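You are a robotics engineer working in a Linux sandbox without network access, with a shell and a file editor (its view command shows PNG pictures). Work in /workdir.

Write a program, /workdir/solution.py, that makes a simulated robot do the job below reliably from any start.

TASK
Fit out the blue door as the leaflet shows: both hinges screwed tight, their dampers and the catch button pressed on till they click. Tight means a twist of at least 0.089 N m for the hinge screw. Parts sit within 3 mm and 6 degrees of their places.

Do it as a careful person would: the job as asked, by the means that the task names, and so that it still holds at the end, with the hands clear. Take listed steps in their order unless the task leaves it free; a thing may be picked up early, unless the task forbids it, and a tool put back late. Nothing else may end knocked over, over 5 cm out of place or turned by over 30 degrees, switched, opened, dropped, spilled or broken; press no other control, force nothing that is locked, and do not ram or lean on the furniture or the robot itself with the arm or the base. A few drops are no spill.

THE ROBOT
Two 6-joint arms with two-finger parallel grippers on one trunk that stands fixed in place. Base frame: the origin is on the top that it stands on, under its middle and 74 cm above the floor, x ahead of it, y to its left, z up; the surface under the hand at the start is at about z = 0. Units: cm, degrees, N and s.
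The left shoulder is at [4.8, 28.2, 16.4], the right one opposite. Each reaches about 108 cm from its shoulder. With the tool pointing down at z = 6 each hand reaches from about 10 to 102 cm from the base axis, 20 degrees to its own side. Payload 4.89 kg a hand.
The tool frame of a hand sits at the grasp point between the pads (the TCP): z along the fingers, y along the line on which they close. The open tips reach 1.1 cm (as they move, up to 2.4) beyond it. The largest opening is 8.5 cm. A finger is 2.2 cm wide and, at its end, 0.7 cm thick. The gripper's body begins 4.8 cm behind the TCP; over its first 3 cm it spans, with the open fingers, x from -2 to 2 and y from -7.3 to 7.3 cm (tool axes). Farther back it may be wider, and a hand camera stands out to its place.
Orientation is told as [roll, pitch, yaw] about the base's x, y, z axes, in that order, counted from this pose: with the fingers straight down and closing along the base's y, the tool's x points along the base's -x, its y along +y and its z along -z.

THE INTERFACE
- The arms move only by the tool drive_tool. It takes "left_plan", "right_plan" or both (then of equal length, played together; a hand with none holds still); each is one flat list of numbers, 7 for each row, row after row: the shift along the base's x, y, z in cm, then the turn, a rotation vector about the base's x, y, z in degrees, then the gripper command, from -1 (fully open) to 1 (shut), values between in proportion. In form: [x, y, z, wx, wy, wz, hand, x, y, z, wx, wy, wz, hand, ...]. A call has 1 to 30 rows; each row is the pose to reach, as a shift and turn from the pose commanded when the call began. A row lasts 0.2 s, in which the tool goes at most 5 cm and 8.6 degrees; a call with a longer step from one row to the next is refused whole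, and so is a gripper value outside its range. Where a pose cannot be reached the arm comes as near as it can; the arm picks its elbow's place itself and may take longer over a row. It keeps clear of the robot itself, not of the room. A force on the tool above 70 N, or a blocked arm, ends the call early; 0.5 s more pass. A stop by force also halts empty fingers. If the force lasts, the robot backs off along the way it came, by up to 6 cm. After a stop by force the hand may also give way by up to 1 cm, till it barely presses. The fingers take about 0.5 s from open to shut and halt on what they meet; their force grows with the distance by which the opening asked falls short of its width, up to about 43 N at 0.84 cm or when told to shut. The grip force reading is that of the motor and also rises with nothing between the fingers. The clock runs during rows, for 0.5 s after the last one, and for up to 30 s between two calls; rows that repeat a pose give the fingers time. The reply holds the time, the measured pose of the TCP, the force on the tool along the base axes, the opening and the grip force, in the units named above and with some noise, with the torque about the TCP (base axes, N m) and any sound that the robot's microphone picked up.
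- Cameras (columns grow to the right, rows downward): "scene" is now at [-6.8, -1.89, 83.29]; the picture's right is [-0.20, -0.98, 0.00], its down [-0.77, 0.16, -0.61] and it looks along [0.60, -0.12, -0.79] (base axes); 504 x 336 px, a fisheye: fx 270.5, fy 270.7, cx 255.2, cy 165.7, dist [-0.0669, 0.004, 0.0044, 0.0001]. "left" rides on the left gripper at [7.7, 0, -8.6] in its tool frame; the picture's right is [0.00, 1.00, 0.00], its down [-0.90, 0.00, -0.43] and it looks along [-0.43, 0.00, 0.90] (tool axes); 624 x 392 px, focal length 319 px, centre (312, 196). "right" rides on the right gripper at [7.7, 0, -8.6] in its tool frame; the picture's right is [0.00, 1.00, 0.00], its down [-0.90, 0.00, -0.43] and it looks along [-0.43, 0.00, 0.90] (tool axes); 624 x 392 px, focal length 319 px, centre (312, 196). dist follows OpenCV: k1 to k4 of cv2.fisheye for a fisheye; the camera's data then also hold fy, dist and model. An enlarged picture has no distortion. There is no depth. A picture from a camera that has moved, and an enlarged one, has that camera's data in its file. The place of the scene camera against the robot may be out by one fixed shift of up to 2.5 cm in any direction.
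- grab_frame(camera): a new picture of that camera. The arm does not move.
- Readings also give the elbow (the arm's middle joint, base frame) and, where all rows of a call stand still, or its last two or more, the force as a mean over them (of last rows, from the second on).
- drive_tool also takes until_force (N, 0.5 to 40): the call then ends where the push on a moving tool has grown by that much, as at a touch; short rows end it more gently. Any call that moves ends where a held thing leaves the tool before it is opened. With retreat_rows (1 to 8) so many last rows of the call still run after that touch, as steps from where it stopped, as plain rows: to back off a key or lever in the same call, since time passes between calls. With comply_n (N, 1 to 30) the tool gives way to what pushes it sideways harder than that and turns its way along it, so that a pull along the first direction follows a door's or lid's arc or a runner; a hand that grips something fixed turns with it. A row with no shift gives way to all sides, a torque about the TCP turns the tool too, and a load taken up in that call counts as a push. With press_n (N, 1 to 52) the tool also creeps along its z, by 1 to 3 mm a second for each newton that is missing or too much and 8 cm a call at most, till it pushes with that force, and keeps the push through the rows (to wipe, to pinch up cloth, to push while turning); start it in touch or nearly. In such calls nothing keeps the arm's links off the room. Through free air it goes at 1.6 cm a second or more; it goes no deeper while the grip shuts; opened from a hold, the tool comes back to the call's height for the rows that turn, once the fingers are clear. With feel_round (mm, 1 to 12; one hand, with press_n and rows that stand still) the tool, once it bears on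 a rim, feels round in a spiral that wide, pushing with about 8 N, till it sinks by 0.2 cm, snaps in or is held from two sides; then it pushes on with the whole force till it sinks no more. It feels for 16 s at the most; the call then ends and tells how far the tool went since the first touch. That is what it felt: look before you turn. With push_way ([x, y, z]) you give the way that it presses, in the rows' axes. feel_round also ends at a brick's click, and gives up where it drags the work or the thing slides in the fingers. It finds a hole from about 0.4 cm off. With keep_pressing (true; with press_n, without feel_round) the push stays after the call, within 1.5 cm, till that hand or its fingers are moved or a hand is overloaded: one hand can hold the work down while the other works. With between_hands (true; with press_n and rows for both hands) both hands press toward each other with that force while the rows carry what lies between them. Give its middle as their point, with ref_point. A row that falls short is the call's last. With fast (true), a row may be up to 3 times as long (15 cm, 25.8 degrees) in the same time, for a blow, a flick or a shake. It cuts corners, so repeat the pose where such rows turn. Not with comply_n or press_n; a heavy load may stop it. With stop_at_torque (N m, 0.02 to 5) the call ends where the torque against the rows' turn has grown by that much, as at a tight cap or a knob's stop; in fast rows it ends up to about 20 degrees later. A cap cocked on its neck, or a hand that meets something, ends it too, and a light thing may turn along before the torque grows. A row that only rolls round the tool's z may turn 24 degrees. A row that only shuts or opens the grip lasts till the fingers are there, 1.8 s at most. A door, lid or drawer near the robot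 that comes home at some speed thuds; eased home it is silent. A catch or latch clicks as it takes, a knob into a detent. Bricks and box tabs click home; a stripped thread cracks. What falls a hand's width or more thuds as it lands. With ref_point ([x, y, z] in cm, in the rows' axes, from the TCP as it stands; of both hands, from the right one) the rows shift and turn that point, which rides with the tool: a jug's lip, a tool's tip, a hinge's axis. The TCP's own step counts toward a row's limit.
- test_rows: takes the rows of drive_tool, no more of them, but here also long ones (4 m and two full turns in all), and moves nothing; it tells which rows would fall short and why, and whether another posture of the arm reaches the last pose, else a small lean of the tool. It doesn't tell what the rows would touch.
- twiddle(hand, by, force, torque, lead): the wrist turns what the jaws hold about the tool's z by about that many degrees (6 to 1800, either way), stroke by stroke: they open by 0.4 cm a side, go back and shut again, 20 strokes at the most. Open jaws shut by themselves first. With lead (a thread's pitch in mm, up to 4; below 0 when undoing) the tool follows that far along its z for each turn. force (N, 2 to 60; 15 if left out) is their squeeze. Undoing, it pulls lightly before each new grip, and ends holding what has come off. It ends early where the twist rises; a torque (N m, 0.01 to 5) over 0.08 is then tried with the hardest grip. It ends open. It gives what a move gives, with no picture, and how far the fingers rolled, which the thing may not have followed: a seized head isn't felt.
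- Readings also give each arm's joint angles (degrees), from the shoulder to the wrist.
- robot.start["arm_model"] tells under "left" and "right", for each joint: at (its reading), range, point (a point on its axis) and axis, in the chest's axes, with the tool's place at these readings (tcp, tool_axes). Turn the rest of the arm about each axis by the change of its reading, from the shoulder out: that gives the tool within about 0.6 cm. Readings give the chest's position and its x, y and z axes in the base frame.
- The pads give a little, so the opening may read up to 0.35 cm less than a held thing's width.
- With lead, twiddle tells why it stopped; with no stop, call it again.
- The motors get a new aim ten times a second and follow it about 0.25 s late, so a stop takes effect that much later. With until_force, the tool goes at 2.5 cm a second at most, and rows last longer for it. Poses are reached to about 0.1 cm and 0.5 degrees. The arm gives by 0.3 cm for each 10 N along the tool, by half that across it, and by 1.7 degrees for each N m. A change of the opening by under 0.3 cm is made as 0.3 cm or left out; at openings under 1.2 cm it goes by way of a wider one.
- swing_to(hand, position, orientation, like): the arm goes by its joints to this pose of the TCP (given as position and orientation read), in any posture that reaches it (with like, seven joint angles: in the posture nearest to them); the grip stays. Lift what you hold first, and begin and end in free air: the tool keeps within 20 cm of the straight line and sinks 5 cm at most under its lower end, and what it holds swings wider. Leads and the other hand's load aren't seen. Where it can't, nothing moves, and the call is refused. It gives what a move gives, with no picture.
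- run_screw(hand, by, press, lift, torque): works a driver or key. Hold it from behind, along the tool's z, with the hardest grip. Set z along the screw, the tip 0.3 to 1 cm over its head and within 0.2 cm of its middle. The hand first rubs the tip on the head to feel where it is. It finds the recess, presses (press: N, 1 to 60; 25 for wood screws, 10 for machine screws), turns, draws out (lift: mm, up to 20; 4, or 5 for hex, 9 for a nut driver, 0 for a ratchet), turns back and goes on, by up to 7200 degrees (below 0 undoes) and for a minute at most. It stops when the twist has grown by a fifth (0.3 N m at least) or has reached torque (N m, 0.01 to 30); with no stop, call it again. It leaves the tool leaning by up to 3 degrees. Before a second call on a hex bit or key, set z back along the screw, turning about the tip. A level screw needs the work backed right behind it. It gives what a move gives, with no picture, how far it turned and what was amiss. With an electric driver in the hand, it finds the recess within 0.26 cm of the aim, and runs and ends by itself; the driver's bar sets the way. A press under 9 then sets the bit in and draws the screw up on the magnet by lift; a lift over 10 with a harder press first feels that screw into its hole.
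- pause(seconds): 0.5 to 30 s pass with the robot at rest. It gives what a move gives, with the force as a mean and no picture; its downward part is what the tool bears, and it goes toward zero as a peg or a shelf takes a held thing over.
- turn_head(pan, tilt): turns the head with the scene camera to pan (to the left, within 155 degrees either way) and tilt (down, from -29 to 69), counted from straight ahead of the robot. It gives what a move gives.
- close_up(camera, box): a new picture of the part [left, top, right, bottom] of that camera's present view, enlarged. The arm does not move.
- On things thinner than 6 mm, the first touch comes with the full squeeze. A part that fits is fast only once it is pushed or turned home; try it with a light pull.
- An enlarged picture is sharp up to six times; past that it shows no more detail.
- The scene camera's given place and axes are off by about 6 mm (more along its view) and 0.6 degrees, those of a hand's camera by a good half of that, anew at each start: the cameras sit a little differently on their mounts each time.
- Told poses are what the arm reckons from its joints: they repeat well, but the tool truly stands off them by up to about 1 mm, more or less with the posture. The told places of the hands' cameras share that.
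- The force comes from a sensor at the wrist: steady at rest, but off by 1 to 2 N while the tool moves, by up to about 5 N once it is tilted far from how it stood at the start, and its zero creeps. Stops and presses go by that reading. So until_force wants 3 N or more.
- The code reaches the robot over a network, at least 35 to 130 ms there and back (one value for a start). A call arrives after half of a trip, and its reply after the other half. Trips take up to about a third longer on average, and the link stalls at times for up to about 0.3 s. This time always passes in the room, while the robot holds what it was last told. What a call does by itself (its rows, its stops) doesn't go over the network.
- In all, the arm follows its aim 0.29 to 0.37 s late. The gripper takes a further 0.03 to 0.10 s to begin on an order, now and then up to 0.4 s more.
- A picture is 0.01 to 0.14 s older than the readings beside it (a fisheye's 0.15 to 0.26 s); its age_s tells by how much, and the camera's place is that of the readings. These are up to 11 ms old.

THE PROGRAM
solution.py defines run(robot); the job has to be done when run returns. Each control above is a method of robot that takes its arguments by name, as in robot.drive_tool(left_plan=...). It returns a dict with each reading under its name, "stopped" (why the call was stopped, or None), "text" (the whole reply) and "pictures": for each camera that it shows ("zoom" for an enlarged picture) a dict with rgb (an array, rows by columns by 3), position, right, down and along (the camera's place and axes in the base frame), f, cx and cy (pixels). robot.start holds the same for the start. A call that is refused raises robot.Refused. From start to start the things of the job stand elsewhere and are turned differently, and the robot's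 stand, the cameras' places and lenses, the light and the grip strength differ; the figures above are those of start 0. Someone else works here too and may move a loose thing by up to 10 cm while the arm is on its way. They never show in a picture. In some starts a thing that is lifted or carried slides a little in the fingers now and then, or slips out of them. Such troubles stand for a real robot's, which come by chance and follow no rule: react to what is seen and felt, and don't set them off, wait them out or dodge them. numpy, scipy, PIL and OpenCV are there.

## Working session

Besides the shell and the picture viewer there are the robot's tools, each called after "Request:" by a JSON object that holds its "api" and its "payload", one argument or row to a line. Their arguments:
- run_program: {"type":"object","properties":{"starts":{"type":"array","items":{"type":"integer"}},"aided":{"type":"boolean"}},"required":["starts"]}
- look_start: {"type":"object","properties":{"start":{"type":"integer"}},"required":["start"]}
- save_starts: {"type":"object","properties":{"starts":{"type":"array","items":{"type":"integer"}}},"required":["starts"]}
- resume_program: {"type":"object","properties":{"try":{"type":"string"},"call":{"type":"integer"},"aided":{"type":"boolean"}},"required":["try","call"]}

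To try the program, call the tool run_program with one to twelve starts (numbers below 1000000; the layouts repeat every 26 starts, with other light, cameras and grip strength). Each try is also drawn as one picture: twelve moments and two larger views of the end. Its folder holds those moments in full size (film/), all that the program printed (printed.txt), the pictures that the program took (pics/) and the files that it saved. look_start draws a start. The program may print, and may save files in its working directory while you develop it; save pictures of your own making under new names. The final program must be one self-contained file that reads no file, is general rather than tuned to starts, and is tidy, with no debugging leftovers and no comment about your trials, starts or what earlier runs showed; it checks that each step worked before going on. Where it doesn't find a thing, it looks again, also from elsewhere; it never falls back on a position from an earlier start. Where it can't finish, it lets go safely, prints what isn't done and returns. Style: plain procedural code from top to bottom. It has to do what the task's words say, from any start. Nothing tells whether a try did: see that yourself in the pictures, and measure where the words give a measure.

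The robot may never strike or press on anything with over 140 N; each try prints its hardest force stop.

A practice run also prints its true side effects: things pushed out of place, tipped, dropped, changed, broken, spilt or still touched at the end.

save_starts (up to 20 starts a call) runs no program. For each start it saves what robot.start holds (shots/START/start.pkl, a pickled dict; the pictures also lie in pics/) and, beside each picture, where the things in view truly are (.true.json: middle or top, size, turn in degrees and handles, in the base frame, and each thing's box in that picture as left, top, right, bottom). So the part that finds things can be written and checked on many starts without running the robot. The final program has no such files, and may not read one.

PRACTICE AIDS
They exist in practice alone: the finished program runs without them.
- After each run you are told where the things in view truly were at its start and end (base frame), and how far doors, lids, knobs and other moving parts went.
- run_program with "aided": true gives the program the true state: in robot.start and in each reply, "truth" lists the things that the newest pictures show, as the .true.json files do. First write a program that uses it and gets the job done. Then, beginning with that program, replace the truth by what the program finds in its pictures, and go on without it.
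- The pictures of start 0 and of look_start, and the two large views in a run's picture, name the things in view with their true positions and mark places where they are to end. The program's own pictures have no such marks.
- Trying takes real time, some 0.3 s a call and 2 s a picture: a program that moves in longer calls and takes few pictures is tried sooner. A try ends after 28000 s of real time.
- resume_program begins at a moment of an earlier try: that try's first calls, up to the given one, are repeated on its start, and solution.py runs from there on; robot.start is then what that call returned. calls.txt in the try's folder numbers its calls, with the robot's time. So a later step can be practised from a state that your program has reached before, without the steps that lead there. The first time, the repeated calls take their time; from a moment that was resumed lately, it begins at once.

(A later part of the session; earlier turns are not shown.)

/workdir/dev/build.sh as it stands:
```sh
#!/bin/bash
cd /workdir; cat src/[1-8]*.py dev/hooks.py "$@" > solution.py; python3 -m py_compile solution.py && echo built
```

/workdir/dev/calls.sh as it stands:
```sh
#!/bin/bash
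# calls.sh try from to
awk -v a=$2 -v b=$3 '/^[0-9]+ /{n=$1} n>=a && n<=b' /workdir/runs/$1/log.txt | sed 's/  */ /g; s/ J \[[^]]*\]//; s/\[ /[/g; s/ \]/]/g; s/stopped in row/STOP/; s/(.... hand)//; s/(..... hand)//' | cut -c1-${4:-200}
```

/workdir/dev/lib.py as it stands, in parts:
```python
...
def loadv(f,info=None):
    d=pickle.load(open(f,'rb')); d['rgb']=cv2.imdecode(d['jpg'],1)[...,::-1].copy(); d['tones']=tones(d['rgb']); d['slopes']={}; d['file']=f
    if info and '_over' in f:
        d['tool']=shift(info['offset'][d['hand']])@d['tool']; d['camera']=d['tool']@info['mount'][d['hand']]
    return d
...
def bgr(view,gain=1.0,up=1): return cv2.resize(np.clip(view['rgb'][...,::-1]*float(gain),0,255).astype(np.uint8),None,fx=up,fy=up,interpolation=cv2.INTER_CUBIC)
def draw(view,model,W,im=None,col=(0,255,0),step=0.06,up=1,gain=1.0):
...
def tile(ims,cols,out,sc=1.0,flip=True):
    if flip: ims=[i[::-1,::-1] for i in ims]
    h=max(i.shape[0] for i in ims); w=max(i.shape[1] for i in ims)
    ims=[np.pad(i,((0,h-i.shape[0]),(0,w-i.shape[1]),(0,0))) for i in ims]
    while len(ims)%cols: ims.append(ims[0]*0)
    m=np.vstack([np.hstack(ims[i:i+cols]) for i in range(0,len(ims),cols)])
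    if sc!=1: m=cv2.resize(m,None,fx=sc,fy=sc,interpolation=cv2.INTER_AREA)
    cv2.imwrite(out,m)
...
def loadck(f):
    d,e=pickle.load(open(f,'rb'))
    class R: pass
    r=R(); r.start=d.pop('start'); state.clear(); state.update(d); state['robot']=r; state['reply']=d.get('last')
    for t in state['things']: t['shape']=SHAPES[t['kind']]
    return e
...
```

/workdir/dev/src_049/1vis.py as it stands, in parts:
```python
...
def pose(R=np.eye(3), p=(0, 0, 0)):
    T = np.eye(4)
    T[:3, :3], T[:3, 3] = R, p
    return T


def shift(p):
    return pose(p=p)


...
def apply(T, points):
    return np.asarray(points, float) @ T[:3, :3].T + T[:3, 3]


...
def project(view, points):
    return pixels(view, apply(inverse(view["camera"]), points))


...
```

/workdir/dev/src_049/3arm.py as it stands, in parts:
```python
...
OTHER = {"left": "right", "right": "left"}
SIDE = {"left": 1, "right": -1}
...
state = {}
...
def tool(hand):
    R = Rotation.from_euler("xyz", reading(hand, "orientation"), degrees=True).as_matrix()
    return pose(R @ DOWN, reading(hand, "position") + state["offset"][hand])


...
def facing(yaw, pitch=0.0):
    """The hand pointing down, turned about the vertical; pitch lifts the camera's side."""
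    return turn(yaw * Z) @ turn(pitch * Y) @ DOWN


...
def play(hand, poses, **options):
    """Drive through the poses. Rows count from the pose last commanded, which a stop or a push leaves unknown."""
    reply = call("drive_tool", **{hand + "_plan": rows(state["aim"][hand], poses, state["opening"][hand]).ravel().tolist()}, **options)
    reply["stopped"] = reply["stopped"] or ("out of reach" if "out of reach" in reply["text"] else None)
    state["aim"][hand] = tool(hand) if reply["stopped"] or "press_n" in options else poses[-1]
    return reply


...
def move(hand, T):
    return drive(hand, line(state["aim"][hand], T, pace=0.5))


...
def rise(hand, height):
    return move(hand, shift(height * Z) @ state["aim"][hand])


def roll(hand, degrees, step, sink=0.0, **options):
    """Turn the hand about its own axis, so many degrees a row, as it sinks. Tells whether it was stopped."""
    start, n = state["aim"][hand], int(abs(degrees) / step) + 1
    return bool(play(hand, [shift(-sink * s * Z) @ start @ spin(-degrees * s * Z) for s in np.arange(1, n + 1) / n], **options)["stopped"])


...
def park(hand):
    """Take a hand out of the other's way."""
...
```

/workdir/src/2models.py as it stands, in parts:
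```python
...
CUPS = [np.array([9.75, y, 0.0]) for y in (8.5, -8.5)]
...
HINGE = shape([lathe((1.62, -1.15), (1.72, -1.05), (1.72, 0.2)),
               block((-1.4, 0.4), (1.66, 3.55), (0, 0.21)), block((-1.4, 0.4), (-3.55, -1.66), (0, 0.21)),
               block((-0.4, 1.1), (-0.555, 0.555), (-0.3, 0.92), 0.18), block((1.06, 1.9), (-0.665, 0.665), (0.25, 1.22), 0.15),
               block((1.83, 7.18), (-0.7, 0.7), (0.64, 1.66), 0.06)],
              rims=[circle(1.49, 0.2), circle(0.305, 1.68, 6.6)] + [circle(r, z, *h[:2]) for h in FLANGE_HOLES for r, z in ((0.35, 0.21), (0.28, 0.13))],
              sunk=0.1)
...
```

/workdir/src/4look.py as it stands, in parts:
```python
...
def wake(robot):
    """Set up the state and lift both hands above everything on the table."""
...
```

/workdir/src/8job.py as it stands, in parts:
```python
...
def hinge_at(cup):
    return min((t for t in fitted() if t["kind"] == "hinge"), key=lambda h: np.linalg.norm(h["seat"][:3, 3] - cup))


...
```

View /tmp/m.png

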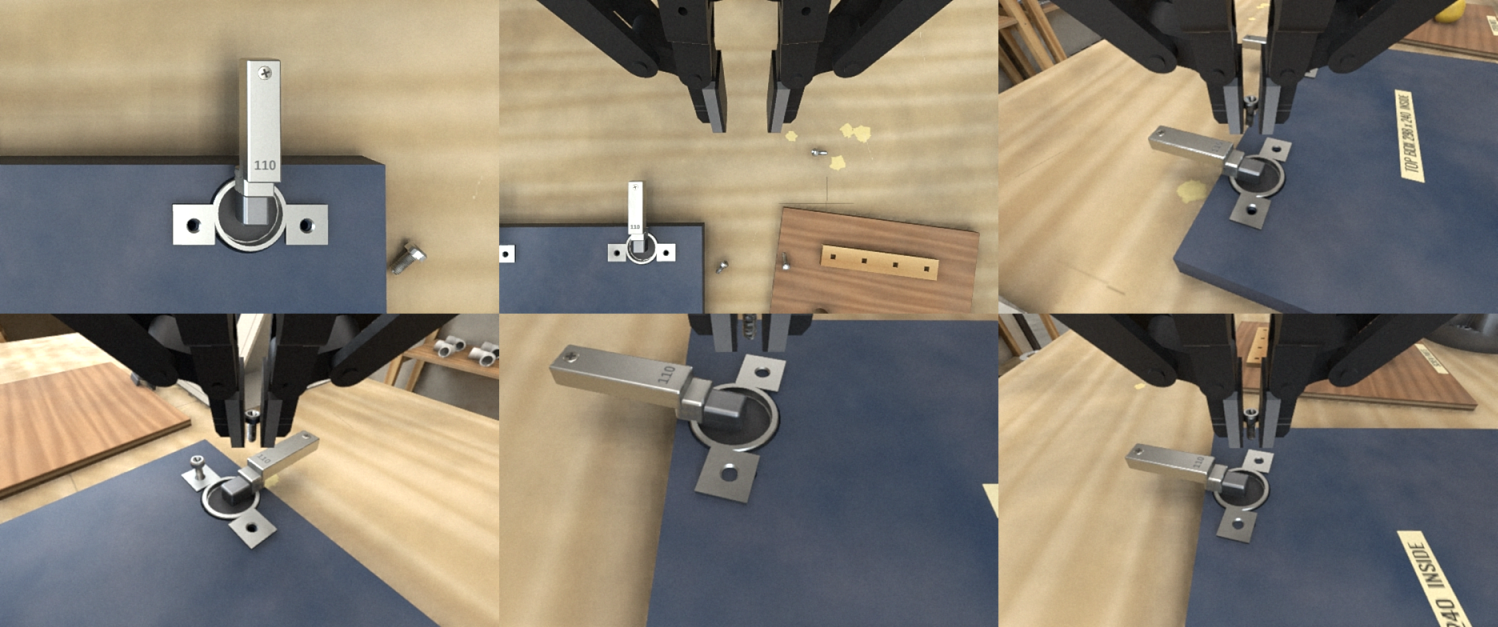

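```bash
cd /workdir; dev/calls.sh 051_start142 272 381 170 | grep -vE "see_screw|^wide|^track|^load|^hover" | sed "s/Tq \[[^]]*\]//; s/'contact.*'width'/w/; s/'up.*'rough'/r/; s/ t [0-9.]* n/ n/"
```

```text
located screw [50.898 -28.017 0.357] from [50.852 -28.062 0.357] tilt 79.0 share 0.29
located screw [50.908 -28.068 0.357] from [50.898 -28.017 0.357] tilt 79.0 share 0.32
PLAN screw {'cost': -0.03, w: 0.88, 'opening': 1.88, r: False, 'gap': 0.33, 'hand': 'right', 'direct': T
294 take_screw r n 3 p [59.69 -23.7 7.05] o [-0.3, 34.2, 0.0] F [0.4, 2.0, -1.7]  w 1.84 g 0.0 | 
296 take_screw r n 11 p [54.89 -25.03 5.74] o [-11.2, 35.3, 45.2] F [0.7, 1.1, -1.5]  w 1.84 g 0.0 | 
297 take_screw r n 11 p [51.01 -26.12 4.79] o [-0.3, 59.9, 88.9] F [0.3, 0.6, -0.6]  w 1.84 g 0.1 | 
 view 89 take_screw
299 take_screw r n 3 p [50.95 -26. 4.06] o [-0.3, 59.9, 88.8] F [0.1, 0.3, -0.4]  w 1.84 g 0.1 | 
300 take_screw r n 17 {'until_force': 5} p [50.95 -25.95 2.36] o [-0.3, 59.9, 88.8] F [0.2, 0.5, -0.1]  w 1.84 g 0.1 | 
301 take_screw r n 3 p [50.95 -25.95 2.35] o [-0.3, 59.9, 88.8] F [-0.3, 0.6, 0.0]  w 0.87 g 40.1 | 
302 take_screw r n 4 p [50.93 -25.94 4.78] o [-0.3, 59.9, 88.8] F [-0.2, 0.3, -1.1]  w 0.87 g 41.1 | 
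304 set_screw r n 15 p [45.91 -8.26 7.28] o [-38.9, 3.2, 8.1] F [0.4, -0.3, -0.6]  w 0.87 g 41.3 | 
305 set_screw r n 15 p [40.92 9.31 8.51] o [0.2, -19.0, -70.3] F [0.5, -0.6, -0.2]  w 0.87 g 40.8 | 
 view 90 set_screw
 view 91 set_screw
 view 92 set_screw
309 set_screw r n 4 p [39.78 12.65 7.99] o [-2.2, -20.8, -71.9] F [0.5, -0.6, -0.1]  w 0.87 g 40.4 | 
310 set_screw r n 4 p [39.77 12.61 5.61] o [-2.2, -20.8, -71.9] F [0.1, 0.0, 0.7]  w 0.87 g 40.5 | 
311 set_screw r n 11 {'until_force': 6} p [39.81 12.66 4.96] o [-2.1, -20.8, -72.0] F [0.0, 0.2, 0.7]  w 0.87 g 41.1 | STOP 9 : the force on
entry [0. 0. 0.] [0.001 0.03 0.003]
312 set_screw r n 11 p [40.93 12.58 4.94] o [-2.3, -21.0, -111.9] F [0.6, -1.4, 2.0]  w 0.87 g 40.5 | 
313 set_screw r n 4 p [40.93 12.57 4.97] o [-2.3, -20.6, -111.9] F [0.6, 1.5, -6.7]  w 0.87 g 40.8 | 
pull 7.4
314 set_screw r n 5 p [40.94 12.61 4.95] o [-2.3, -20.7, -111.9] F [-0.1, 1.7, 1.6]  w 0.87 g 40.7 | 
315 set_screw r n 3 p [40.97 12.61 4.84] o [-2.3, -20.8, -111.9] F [0.1, 0.8, -0.5]  w 1.56 g 0.1 | 
316 set_screw r n 4 p [40.96 12.59 7.78] o [-2.3, -20.8, -111.9] F [0.5, 0.2, -0.9]  w 1.56 g 0.1 | 
CHECKPOINT 316 screw real 564 cpu 65
located screw [26.825 -37.807 1.257] from [26.825 -37.833 1.257] tilt 79.0 share 0.39
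PLAN screw {'cost': 0.01, w: 0.88, 'opening': 1.88, r: False, 'gap': 0.3, 'hand': 'right', 'direct': Tr
327 take_screw r n 3 p [36.74 -41.37 8.11] o [0.1, 27.8, 22.7] F [0.3, 1.4, -1.1]  w 1.84 g 0.0 | 
329 take_screw r n 11 p [28.65 -38.22 5.82] o [0.0, 54.9, -12.3] F [0.5, 3.1, -1.9]  w 1.84 g 0.2 | 
 view 96 take_screw
331 take_screw r n 3 p [28.66 -38.21 5.13] o [0.0, 54.9, -11.7] F [0.4, 2.9, -1.3]  w 1.84 g 0.0 | 
332 take_screw r n 18 {'until_force': 5} p [28.69 -38.24 3.32] o [0.0, 54.9, -11.7] F [0.0, 3.0, -1.4]  w 1.84 g 0.1 | 
333 take_screw r n 3 p [28.69 -38.24 3.32] o [0.0, 54.9, -11.7] F [-0.1, 3.2, -1.2]  w 0.87 g 40.6 | 
334 take_screw r n 4 p [28.73 -38.24 5.82] o [0.0, 54.9, -11.7] F [0.5, 3.4, -2.1]  w 0.87 g 41.0 | 
336 set_screw r n 11 p [34.68 -16.9 8.19] o [20.8, 15.5, 20.4] F [0.1, 1.4, -0.4]  w 0.87 g 40.6 | 
337 set_screw r n 11 p [41.39 7.23 8.33] o [-0.6, -24.0, 50.5] F [-0.2, 0.5, 1.4]  w 0.87 g 40.7 | 
 view 97 set_screw
 view 98 set_screw
 view 99 set_screw
341 set_screw r n 4 p [39.23 4.54 7.87] o [-1.1, -24.9, 50.7] F [0.3, 1.1, 1.3]  w 0.87 g 40.7 | 
342 set_screw r n 4 p [39.17 4.51 5.43] o [-1.3, -25.3, 51.3] F [0.1, 1.0, 1.7]  w 0.87 g 41.2 | 
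343 set_screw r n 11 {'until_force': 6} p [39.17 4.55 4.87] o [-1.3, -25.2, 51.3] F [0.6, 1.2, 1.7]  w 0.87 g 40.3 | STOP 7 : the force on t
entry [0. 0. 0.] [0.002 -0.007 0.033]
344 set_screw r n 11 p [38.55 5.58 4.83] o [-1.2, -25.4, 11.1] F [0.0, 0.2, 4.3]  w 0.87 g 40.5 | 
345 set_screw r n 4 p [38.57 5.57 4.9] o [-1.3, -25.1, 11.1] F [-0.3, -0.8, -5.6]  w 0.87 g 40.2 | 
pull 7.3
346 set_screw r n 5 p [38.58 5.56 4.85] o [-1.2, -25.3, 11.1] F [0.2, -1.1, 3.9]  w 0.87 g 40.8 | 
347 set_screw r n 3 p [38.58 5.57 4.72] o [-1.2, -25.3, 11.1] F [0.6, -0.1, 2.0]  w 1.56 g 0.1 | 
348 set_screw r n 4 p [38.57 5.55 7.83] o [-1.2, -25.3, 11.1] F [0.1, -0.1, 1.3]  w 1.56 g 0.1 | 
CHECKPOINT 348 screw real 697 cpu 89
located screw [39.037 -23.944 1.257] from [38.999 -23.968 1.257] tilt 79.0 share 0.44
PLAN screw {'cost': -1.55, w: 0.88, 'opening': 1.88, r: False, 'gap': 0.57, 'hand': 'right', 'direct': Fal
358 take_screw r n 3 p [48.31 -28.11 8.] o [-0.1, 31.7, 10.9] F [0.2, 1.8, -1.1]  w 1.84 g 0.1 | 
360 take_screw r n 7 p [38.51 -23.99 6.07] o [-0.2, -0.1, 9.9] F [1.1, 0.5, 0.3]  w 1.84 g 0.1 | 
 view 103 take_screw
362 take_screw r n 3 p [38.61 -23.95 5.35] o [-0.2, -0.1, 9.9] F [0.7, 0.4, 0.6]  w 1.84 g 0.1 | 
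363 take_screw r n 18 {'until_force': 5} p [38.54 -24. 3.52] o [-0.2, -0.1, 9.9] F [0.9, 0.8, 0.5]  w 1.84 g 0.0 | 
364 take_screw r n 3 p [38.54 -24. 3.52] o [-0.2, -0.1, 10.4] F [0.6, 0.5, 0.5]  w 0.87 g 40.4 | 
365 take_screw r n 4 p [38.5 -24.01 6.07] o [-0.2, -0.1, 10.4] F [1.0, 0.5, -0.4]  w 0.87 g 40.9 | 

367 lay_screw r n 15 p [26.78 -6.66 6.01] o [-0.1, -0.2, 109.5] F [1.4, 0.3, -0.1]  w 0.87 g 41.0 | 
368 lay_screw r n 23 {'until_force': 4} p [26.83 -6.63 4.39] o [-0.1, -0.2, 109.5] F [0.8, 0.6, 0.9]  w 0.87 g 40.8 | STOP 17 : the force on
369 lay_screw r n 3 p [26.83 -6.63 4.39] o [-0.1, -0.2, 109.5] F [0.7, 0.3, 0.6]  w 1.6 g 0.1 | 
370 lay_screw r n 4 p [26.81 -6.65 7.42] o [-0.1, -0.2, 109.5] F [0.9, 0.2, -0.4]  w 1.6 g 0.2 | 
CHECKPOINT 370 screw real 792 cpu 109
located screw [26.68 -6.2 2.157] from [26.646 -6.11 2.128] tilt 79.0 share 0.35
PLAN screw {'cost': -0.03, w: 0.88, 'opening': 1.88, r: False, 'gap': 0.33, 'hand': 'right', 'direct': T
380 take_screw r n 3 p [36.9 -5.33 10.36] o [-0.1, 9.2, 64.3] F [0.1, 0.4, 0.1]  w 1.88 g 0.1 | 
```

```bash
cd /workdir; cat > /tmp/a.py <<'E'
exec(open('/workdir/dev/lib.py').read())
r='/workdir/runs/051_start142/'
loadck(r+'ck0272_screw.pkl')
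h=hinge_at(CUPS[1])
ims=[]
for f in sorted(glob.glob(r+'v*.pkl'))[82:110]:
    v=loadv(f)
    p=project(v,apply(h['pose'],np.array([[0,0,0],[7,0,1.6],[0,3,0]])))
    ins=((p>0)&(p<[624,392])).all(1)
    if ins.any(): print(f[-20:],ins); ims.append(draw(v,HINGE,h['pose'],bgr(v,1.3)))
tile(ims[:6],3,'/tmp/m.png',0.9)
E
OMP_NUM_THREADS=1 python3 /tmp/a.py;  dev/calls.sh 051_start142 272 379 120 | grep -E "^[0-9]+ see_screw" | sed "s/Tq \[[^]]*\]//; s/ t [0-9.]* n/ n/; s/see_screw//; s/ w .*//"
```

```text
2/v091_set_screw.pkl [ True  True  True]
2/v092_set_screw.pkl [False False  True]
2/v108_set_screw.pkl [ True  True  True]
2/v109_set_screw.pkl [ True  True  True]
274  l n 11 p [43.89 19.74 28.11] o [-0.3, 11.4, -0.3] F [-0.3, -0.5, -0.4] 
275  l n 11 p [36.08 52.07 36.99] o [-0.3, -0.1, -0.1] F [0.2, -0.6, 0.1] 
277  r n 14 p [56.34 -19.4 8.34] o [-0.1, 11.3, 0.0] F [-0.1, 0.5, -0.5] 
280  r n 6 p [52.19 -32.61 11.31] o [-0.2, -11.5, 0.1] F [0.3, 0.7, 0.5] 
283  r n 8 p [59.58 -32.54 6.99] o [-0.3, 34.5, -0.1] F [0.0, 1.9, -1.5] 
286  r n 8 p [52.29 -23.75 11.26] o [-0.2, -11.3, -0.1] F [0.7, 0.0, 0.4] 
289  r n 6 p [56.39 -36.95 8.37] o [-0.1, 11.6, -0.1] F [0.3, 1.4, -0.9] 
292  r n 6 p [59.69 -23.7 7.05] o [-0.3, 34.2, 0.0] F [0.6, 1.8, -1.8] 
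318  r n 16 p [23.27 -37.39 12.42] o [-0.2, -12.7, -112.1] F [0.2, 0.4, -0.3] 
321  r n 14 p [26.91 -37.5 15.02] o [-3.3, -2.4, -33.9] F [0.2, 0.5, 0.1] 
322  r n 13 p [29.53 -37.59 12.42] o [0.1, -4.4, 22.7] F [0.6, 0.1, 0.7] 
325  r n 7 p [36.75 -41.37 8.11] o [0.1, 27.9, 22.7] F [0.0, 1.1, -0.9] 
350  r n 8 p [43.47 -14.37 8.86] o [-0.1, 16.9, 10.9] F [0.5, 1.2, -0.9] 
353  r n 6 p [40.42 -26.66 12.49] o [-0.1, -13.4, 11.0] F [0.6, 0.7, 0.8] 
356  r n 8 p [48.31 -28.11 8.] o [-0.1, 31.8, 10.9] F [0.2, 1.7, -0.9] 
372  r n 13 p [27.17 3.49 8.8] o [-0.6, 35.4, 64.1] F [0.5, 0.0, -0.9] 
375  r n 8 p [22.94 -2.63 12.93] o [-0.2, -10.4, 64.2] F [0.7, 0.7, 0.4] 
378  r n 6 p [36.91 -5.33 10.36] o [-0.1, 9.3, 64.3] F [0.3, 0.3, -0.1] 
```

View /tmp/m.png

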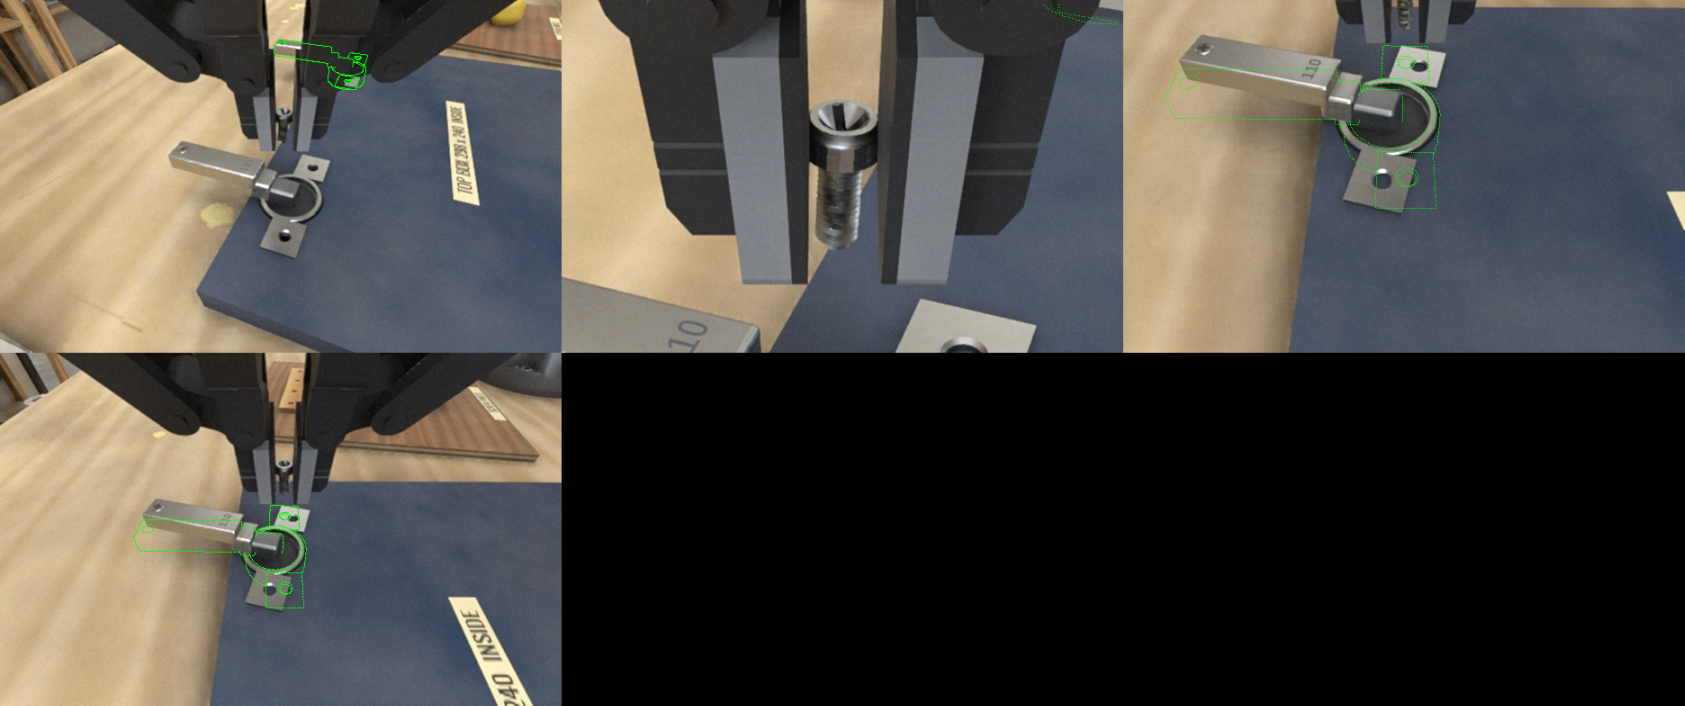

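```bash
cd /workdir; f() { dev/calls.sh $1 $2 $3 ${4:-170} | grep -v view | sed "s/Tq \[[^]]*\]//; s/'contact.*'width'/w/; s/'up.*'rough'/r/; s/ t [0-9.]* n/ n/"; }; f 051_start135 676 688; echo; f 051_start140 888 897;  echo; f 051_start140 918 925; echo; f 051_start153 468 477; grep -c "CHECKPOINT .* home" runs/051*/log.txt | sed 's/runs.051_//; s/.log.txt//' | tr '\n' ' '
```

```text
677 check_screw r n 3 p [50.26 8.13 8.75] o [0.6, 36.7, -44.5] F [0.2, -0.8, 1.0]  w 1.52 g 0.1 | 
679 check_screw r n 14 p [47.1 13.22 8.28] o [13.9, 1.0, 41.4] F [0.4, -0.3, 1.3]  w 1.52 g 0.0 | 
680 check_screw r n 13 p [45.23 16.18 5.71] o [0.3, 0.5, 90.0] F [0.7, 0.4, 0.7]  w 1.52 g 0.0 | 
681 check_screw r n 16 {'until_force': 4} p [45.27 16.08 4.4] o [0.3, 0.5, 90.0] F [1.0, -0.8, 1.4]  w 1.09 g 0.0 | STOP 14 : the force on the
flange -0.053
682 tighten r n 8 p [45.25 16.09 4.72] o [0.2, -0.2, 125.2] F [0.6, -0.2, 0.5]  w 1.41 g 0.0 | 
683 tighten r n 3 p [45.25 16.08 4.51] o [0.2, -0.2, 125.2] F [1.3, -0.5, 0.9]  w 1.41 g 0.1 | 
684 tighten r n 3 p [45.25 16.08 4.56] o [0.2, -0.2, 125.3] F [0.5, -0.4, 2.5]  w 0.83 g 45.8 | 
685 tighten r n 6 p [45.25 16.09 4.77] o [0.2, -0.2, 125.2] F [0.9, -0.5, 0.5]  w 0.0 g 37.0 | STOP 1 : the force on the tool passed its limi
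686 tighten r n 3 p [45.25 16.09 4.78] o [0.2, -0.2, 125.2] F [0.7, -0.3, 0.5]  w 1.41 g 0.0 | stops so far: 1, the hardest at 70 N
687 tighten r n 4 p [45.24 16.09 4.79] o [0.2, -0.2, 125.2] F [0.8, -0.4, 0.1]  w 1.41 g 0.0 | stops so far: 1, the hardest at 70 N
688 tighten r n 3 p [45.25 16.1 4.49] o [0.2, -0.2, 125.2] F [1.1, -0.4, 1.3]  w 1.41 g 0.0 | stops so far: 1, the hardest at 70 N

888 tighten r n 3 p [44.06 -11.51 4.56] o [0.0, 0.1, 128.2] F [-0.3, 0.6, 0.0]  w 1.4 g 0.0 | 
889 tighten r n 4 p [44.06 -11.52 4.85] o [0.0, 0.1, 128.1] F [-0.7, 0.4, -0.1]  w 1.4 g 0.2 | 
890 tighten r n 3 p [44.05 -11.5 4.43] o [0.0, 0.1, 128.1] F [-0.9, 0.9, 0.2]  w 1.4 g 0.1 | 
891 tighten r n 4 p [44.06 -11.51 4.73] o [0.0, 0.1, 128.1] F [-0.6, 1.1, -0.1]  w 1.4 g 0.1 | 
892 tighten r n 3 p [44.06 -11.54 4.53] o [0.0, 0.1, 128.1] F [-0.3, 0.8, 0.0]  w 1.4 g 0.0 | 
893 tighten r n 4 p [44.06 -11.52 4.83] o [0.0, 0.1, 128.1] F [-0.8, 1.1, -0.1]  w 1.4 g 0.1 | 
894 tighten r n 3 p [44.05 -11.52 4.5] o [0.0, 0.1, 128.1] F [-0.4, 0.6, 0.1]  w 1.4 g 0.1 | 
895 tighten r n 3 p [44.06 -11.51 4.55] o [-0.1, 0.1, 128.2] F [-0.4, 0.9, 2.5]  w 0.88 g 47.5 | 
896 tighten r n 6 p [44.07 -11.52 4.82] o [0.0, 0.0, 122.0] F [-0.2, 0.6, 0.3]  w 0.0 g 38.9 | STOP 3 : the force on the tool passed its 
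897 tighten r n 3 p [44.07 -11.52 4.82] o [0.0, 0.1, 122.0] F [-0.4, 0.6, -0.2]  w 1.4 g 0.1 | stops so far: 1, the hardest at 71 N

918 tighten r n 3 p [44.02 -11.53 4.47] o [-0.1, 0.2, 58.0] F [-0.2, 1.0, 0.2]  w 1.44 g 0.0 | stops so far: 1, the hardest at 71 N
919 tighten r n 12 p [44.01 -11.53 4.78] o [-0.1, 0.2, 128.0] F [-0.5, 0.8, -0.4]  w 1.44 g 0.1 | stops so far: 1, the hardest at 71 N
920 tighten r n 3 p [44.02 -11.51 4.55] o [-0.1, 0.2, 128.0] F [-0.3, 1.0, 0.0]  w 1.44 g 0.1 | stops so far: 1, the hardest at 71 N
921 tighten r n 4 p [44.02 -11.53 4.73] o [-0.1, 0.2, 128.0] F [-0.3, 1.1, -0.4]  w 1.44 g 0.1 | stops so far: 1, the hardest at 71 N
922 tighten r n 3 p [44.05 -11.52 4.52] o [-0.1, 0.2, 128.0] F [-0.3, 0.7, -0.1]  w 1.44 g 0.0 | stops so far: 1, the hardest at 71 N
923 tighten r n 3 p [44.07 -11.51 4.56] o [-0.1, 0.2, 128.1] F [-0.6, 0.3, 1.3]  w 0.88 g 47.4 | stops so far: 1, the hardest at 71 N
924 tighten r n 6 p [44.06 -11.51 4.84] o [-0.2, 0.2, 123.6] F [-0.5, 0.7, 0.1]  w 0.0 g 34.6 | STOP 3 : the force on the tool passed its
925 tighten r n 3 p [44.03 -11.53 4.82] o [-0.2, 0.2, 123.6] F [-0.6, 0.5, 0.1]  w 1.4 g 0.2 | stops so far: 2, the hardest at 71 N

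468 take_screw r n 10 p [46.66 -34.83 5.96] o [0.1, -0.2, -177.4] F [0.3, -1.4, -0.2]  w 2.68 g 0.0 | 
hover [0.009 -0.005 0.] 0.1 share 0.71
470 take_screw r n 3 p [46.68 -34.82 5.29] o [0.1, -0.2, -177.3] F [-0.3, -1.6, 0.7]  w 2.68 g 0.0 | 
471 take_screw r n 17 {'until_force': 5} p [46.72 -34.82 3.55] o [0.1, -0.2, -177.3] F [0.0, -1.1, 0.6]  w 2.68 g 0.1 | 
472 take_screw r n 3 p [46.73 -34.82 3.55] o [0.1, -0.2, -177.3] F [-0.1, -1.2, 0.5]  w 2.28 g 0.1 | 
473 take_screw r n 3 p [46.73 -34.82 3.55] o [0.1, -0.2, -177.3] F [0.0, -1.2, 0.7]  w 1.88 g 0.1 | 
474 take_screw r n 3 p [46.96 -34.78 3.82] o [-0.2, 0.1, -177.3] F [-0.9, -1.2, 0.2]  w 1.44 g 0.1 | STOP 2 : the force on the tool passed 
475 take_screw r n 3 p [46.97 -34.77 3.83] o [-0.2, 0.1, -177.3] F [-0.7, -1.1, 0.4]  w 1.08 g 0.5 | stops so far: 1, the hardest at 70 N
476 take_screw r n 3 p [46.97 -34.78 3.85] o [-0.2, 0.1, -177.3] F [-0.7, -1.1, 0.1]  w 0.6 g 0.0 | stops so far: 1, the hardest at 70 N
477 take_screw r n 3 p [46.96 -34.78 3.92] o [-0.2, 0.1, -177.4] F [0.2, -1.0, 1.5]  w 0.4 g 41.0 | stops so far: 1, the hardest at 70 N
start134:8 start135:13 start140:9 start142:0 start143:12 start144:9 start145:8 start147:8 start149:8 start152:11 start153:11 start154:8 
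```

```bash
cd /workdir; cat > dev/tz.py <<'E'
import sys,re,glob,numpy as np
rec=[]
for r in sys.argv[1:]:
    groups=[];last=None
    for l in open('/workdir/runs/%s/log.txt'%r):
        m=re.match(r'(\d+) (\w+) (\w) t \S+ n (\d+) (.*?)p \[(.*?)\] o \[(.*?)\] F \[(.*?)\] Tq \[(.*?)\] w (\S+) g (\S+) J.*?\|(.*)',l)
        if m:
            q=dict(c=int(m[1]),tag=m[2],h=m[3],n=int(m[4]),opt=m[5],z=float(m[6].split()[2]),yaw=float(m[7].split(',')[2]),w=float(m[10]),g=float(m[11]),stop='stopped in' in m[12],fz=float(m[8].split(',')[2]),hard='passed its limit' in m[12])
            if q['tag']=='tighten' and groups: groups[-1][2].append(q)
            last=q
        if l.startswith('flange'): groups.append((last['z'],float(l.split()[1]),[]))
    out=[]
    for zt,fl,rows in groups:
        if not rows: continue
        s=''
        for i,q in enumerate(rows):
            if i and q['g']>10 and rows[i-1]['g']<10:
                p=rows[i-1]; nx=rows[i+1] if i+1<len(rows) else q
                kind='miss' if q['w']<.5 else 'off' if nx['w']<.5 else 'hard' if nx['hard'] else 'ok'
                rec.append((p['z']-zt,q['z']-p['z'],nx['z']-p['z'],kind,len(s)))
                s+={'miss':'M','off':'O','hard':'H'}.get(kind) or ('(%d)'%abs((nx['yaw']-q['yaw']+180)%360-180) if 'torque' in nx['opt'] else '.')
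        out.append('%s%s/%d'%(rows[0]['h'],s,len(rows)))
    print(r[4:],' '.join(out))
for lo in np.arange(0,.14,.01):
    ks=[x for x in rec if lo-1e-6<=x[0]<lo+.01-1e-6]
    if ks: print('%.2f'%lo,{k:[x[3] for x in ks].count(k) for k in sorted(set(x[3] for x in ks))},'ride>.035: %d'%sum(x[1]>.035 for x in ks),'end',np.percentile([x[2] for x in ks if x[3]=='ok'],[0,50,100]).round(2))
E
python3 dev/tz.py $(ls runs | grep -E '^051')
```

```text
start134 l.......(4)../64 l.......(6)../66 r.....(33)../60 r.......(16)../60
start135 l.../49 l.../47 l.M/12 rO.O./48 r...(3)../56 l......(7)../75 r........(7)../87 r../34 r...(28)../58
start140 l...(1)../50 l...(2)../50 r......O.OOOO.OOO.(0)../188 r......O.(0)../99
start142 
start143 l......(4)../79 l........(1)../75 r/18 r........(5)/109 l.../37 l...(9)../38 r.........(2)../90
start144 l.....(6)../62 l.......(1)../82 r.........(1)../112 r..../60 r...O..(1)../66
start145 l........(1)../113 l.....(1)../58 r......(9)../71 r.....(1)../66
start147 l.......(8)../65 l.....O..(1)../83 r........(4)../70 r.......(2)../65
start149 l.......(10)../56 l.....(1)../72 r.....(22)../52 r...(3)../52
start152 l......(8)../85 l/18 l.......(7).O./99 r........(0)../91 r./23 r../30 r...(0)../34
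start153 l.....(24)../64 l/18 l.......(1)../74 r.....(0)../76 r./23 r./23 r...(0)../44
start154 l........(6)../79 l........(67)../83 r.......(4)../62 r......(1)../74
0.06 {'ok': 24} ride>.035: 0 end [-0.04 -0.02  0.01]
0.07 {'ok': 73} ride>.035: 0 end [-0.05 -0.02  0.01]
0.08 {'ok': 105} ride>.035: 0 end [-0.05 -0.02  0.01]
0.09 {'off': 2, 'ok': 94} ride>.035: 2 end [-0.05 -0.02  0.01]
0.10 {'off': 5, 'ok': 99} ride>.035: 5 end [-0.04 -0.02  0.02]
0.11 {'miss': 1, 'off': 7, 'ok': 35} ride>.035: 7 end [-0.07 -0.02  0.01]
```

```bash
cd /workdir; cat > /tmp/a.py <<'E'
import sys,re,numpy as np
E=[]
for r in sys.argv[1:]:
    groups=[];last=None
    for l in open('/workdir/runs/%s/log.txt'%r):
        m=re.match(r'(\d+) (\w+) (\w) t \S+ n (\d+) (.*?)p \[(.*?)\] o \[(.*?)\] F \[(.*?)\] Tq \[(.*?)\] w (\S+) g (\S+) J.*?\|(.*)',l)
        if m:
            q=dict(c=int(m[1]),tag=m[2],h=m[3],n=int(m[4]),z=float(m[6].split()[2]),g=float(m[11]))
            if q['tag']=='tighten' and groups: groups[-1][1].append(q)
            last=q
        if l.startswith('flange'): groups.append((last['z'],[]))
    for zt,rows in groups:
        d=[(round(100*(a['z']-zt-.385)),round(100*(b['z']-zt-.085))) for a,b in zip(rows,rows[1:]) if a['z']-b['z']>.15 and b['n']==3]
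        if len(rows)>3: E.append(np.array(d))
        if len(rows) in(18,23,109): print(r[4:],rows[0]['c'],' '.join('%d>%d'%x for x in d))
print([ (round(e[:,1].mean()),round(e[:,1].std())) for e in E])
E
python3 /tmp/a.py $(ls runs | grep -E '^051')
```

```text
start143 913 -5>5 6>-6 -6>4 3>4 2>3 -1>-4 -4>5 3>4
start143 945 -1>-2 -3>7 7>-5 -2>8 5>-3 -4>4 5>-1 1>0 -1>-3 -1>7 3>2 -1>-2 -1>2 7>-3 -1>-3 -3>7 3>1 -2>7 6>-3 -2>8 7>-4 -6>6 3>3 -4>8 7>-3 1>-1 -2>4 -5>6 3>3 5>-5 -2>4 3>1 -1>8 -4>4 6>4 5>-5 -4>4 3>4 6>-5 -3>4
start152 797 7>-5 -6>3 -3>7 -2>4 7>-4 -5>4 -1>7 -1>7
start152 1145 1>-1 -5>4 -3>7 -3>4 8>-7 -7>2 3>4 -5>2 2>2
start153 1067 -5>6 5>-4 -3>6 7>-8 -5>4 -7>6 5>3 3>4
start153 1379 3>0 -4>-4 -5>7 6>7 -5>4 7>-4 -4>5 7>-5 -5>7
start153 1416 2>0 -2>11 -1>8 -2>8 6>7 -4>5 6>4 -5>4 3>4
[(2, 2), (0, 3), (2, 3), (1, 2), (2, 5), (1, 5), (2, 2), (2, 4), (2, 4), (1, 4), (1, 4), (2, 4), (1, 4), (1, 4), (1, 3), (1, 4), (2, 4), (2, 4), (1, 3), (2, 4), (2, 4), (1, 4), (0, 2), (1, 3), (2, 3), (0, 4), (2, 4), (0, 5), (2, 4), (2, 4), (1, 4), (2, 4), (2, 3), (0, 4), (1, 3), (1, 3), (2, 3), (0, 2), (2, 3), (1, 3), (1, 4), (1, 5), (3, 5), (0, 5), (1, 4), (2, 4), (3, 4), (1, 2), (1, 4), (2, 5), (1, 4), (2, 4), (2, 5), (6, 3), (0, 4), (0, 3), (1, 3), (-1, 3), (1, 4)]
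```

```bash
cd /workdir; cat > /tmp/x.py <<'E'
def run(robot):
    wake(robot)
    for hand,p in (("right",[43,-11,9]),("left",[40,8,9])):
        park(OTHER[hand])
        T=pose(facing(-90*SIDE[hand]),p); move(hand,T)
        for name,steps in (("down",[-0.02*Z]*16),("up",[0.02*Z]*16),("x",[0.02*X]*10),("y",[0.02*Y]*8)):
            out=[]
            for d in steps:
                play(hand,[shift(d)@state["aim"][hand]]*2)
                e=(tool(hand)-T)[:3,3]*100
                out.append("%.0f,%.0f,%.0f"%tuple(e))
            print(hand,name," ".join(out))
        out=[]
        for a in (-35,70,-70,70,-70):
            roll(hand,a,12); out.append("%.0f,%.0f,%.0f"%tuple((tool(hand)-T)[:3,3]*100))
        print("roll"," ".join(out))
        rise(hand,10)
E
dev/build.sh /tmp/x.py
```

```text
built
```

Request:
{"api": "run_program", "payload": {
  "starts": [0],
  "aided": true
}}

```text
start 0: the program ran to its end; ended at 163 s after 122 calls; force stops 0; side effects: none; picture: runs/052_start0/film.png
truly, at the start (base frame, cm): top-box door middle [36.0, 0.0, 0.9], turned -90.0 degrees; concealed hinge middle [38.5, 40.8, 1.7], turned -39.0 degrees; concealed hinge middle [31.6, 23.2, 1.9], turned -20.0 degrees; hinge screw middle [43.1, -17.2, 0.4], turned 114.0 degrees; hinge screw middle [53.5, -16.6, 0.4], turned 103.0 degrees; hinge screw middle [48.1, -40.2, 1.2], turned -12.0 degrees; soft-close damper middle [50.0, 33.4, 1.4], turned 24.0 degrees; soft-close damper middle [43.4, 26.8, 1.9], turned 38.0 degrees; hinge leaflet middle [63.6, 40.4, 13.3], turned -89.0 degrees; screw parts board middle [36.4, -33.7, 1.0], turned -79.0 degrees; hinge parts board middle [36.0, 29.5, 1.1], turned -90.0 degrees; stubby screwdriver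 middle [30.8, -36.3, 2.6], turned -79.0 degrees
truly, at the end (base frame, cm): top-box door middle [36.0, 0.0, 0.9], turned -90.0 degrees; concealed hinge middle [38.5, 40.8, 1.7], turned -39.0 degrees; concealed hinge middle [31.6, 23.2, 1.9], turned -20.0 degrees; hinge screw middle [38.1, -17.0, 0.4], turned 42.0 degrees; hinge screw middle [43.1, -17.2, 0.4], turned 114.0 degrees; hinge screw middle [53.5, -16.6, 0.4], turned 103.0 degrees; hinge screw middle [48.1, -40.2, 1.2], turned -12.0 degrees; soft-close damper middle [50.0, 33.4, 1.4], turned 24.0 degrees; soft-close damper middle [43.4, 26.8, 1.9], turned 38.0 degrees; catch button middle [40.3, -26.1, 1.9], turned 87.0 degrees; hinge parts board middle [36.0, 29.5, 1.1], turned -90.0 degrees; stubby screwdriver middle [30.8, -36.3, 2.6], turned -79.0 degrees; hinge leaflet middle [63.6, 40.4, 13.3], turned -89.0 degrees; screw parts board middle [36.4, -33.7, 1.0], turned -79.0 degrees
right down 1,2,-4 0,2,-4 0,2,-4 0,2,-4 -3,0,-14 -3,0,-13 -3,0,-14 -3,0,-14 -3,0,-14 0,2,-23 0,2,-23 0,2,-23 0,2,-23 0,2,-23 1,1,-36 1,1,-35
right up 1,1,-35 1,1,-35 -1,1,-23 -1,1,-24 -1,1,-24 -1,1,-24 0,0,-17 0,0,-17 0,0,-17 0,0,-17 0,0,-17 -1,0,-5 -1,0,-6 -1,0,-6 -1,0,-5 -1,0,-5
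right x -1,0,-6 -1,0,-6 9,-1,2 9,-1,1 9,-1,1 9,-1,1 19,0,2 18,0,2 19,0,2 19,0,2
right y 19,0,2 21,7,0 20,7,0 21,7,0 21,7,1 21,7,0 23,18,1 23,18,1
roll 23,18,1 23,19,-1 23,19,-3 21,21,-7 23,19,2
left down -2,-1,-4 -2,-1,-4 -2,-1,-4 -2,-1,-4 -3,0,-13 -3,0,-13 -3,0,-13 -3,0,-13 -3,0,-13 -3,-2,-23 -3,-2,-23 -3,-2,-23 -3,-2,-23 -3,-2,-23 -3,-2,-23 -3,-2,-36
left up -3,-2,-35 -3,-2,-35 -4,-2,-23 -4,-2,-23 -4,-2,-23 -4,-2,-23 -3,0,-13 -3,0,-14 -3,0,-14 -3,0,-14 -3,0,-14 -3,-3,-3 -3,-4,-4 -3,-3,-4 -3,-3,-4 -3,-3,-4
left x -3,-3,-4 -3,-3,-4 -3,-3,-4 8,7,5 8,7,5 8,7,5 8,7,5 18,4,3 17,4,3 17,4,3
left y 17,4,3 17,4,3 17,4,3 20,13,5 19,13,4 19,13,5 19,13,5 19,13,5
roll 19,13,4 17,13,3 19,22,0 19,22,-1 19,22,-3
```

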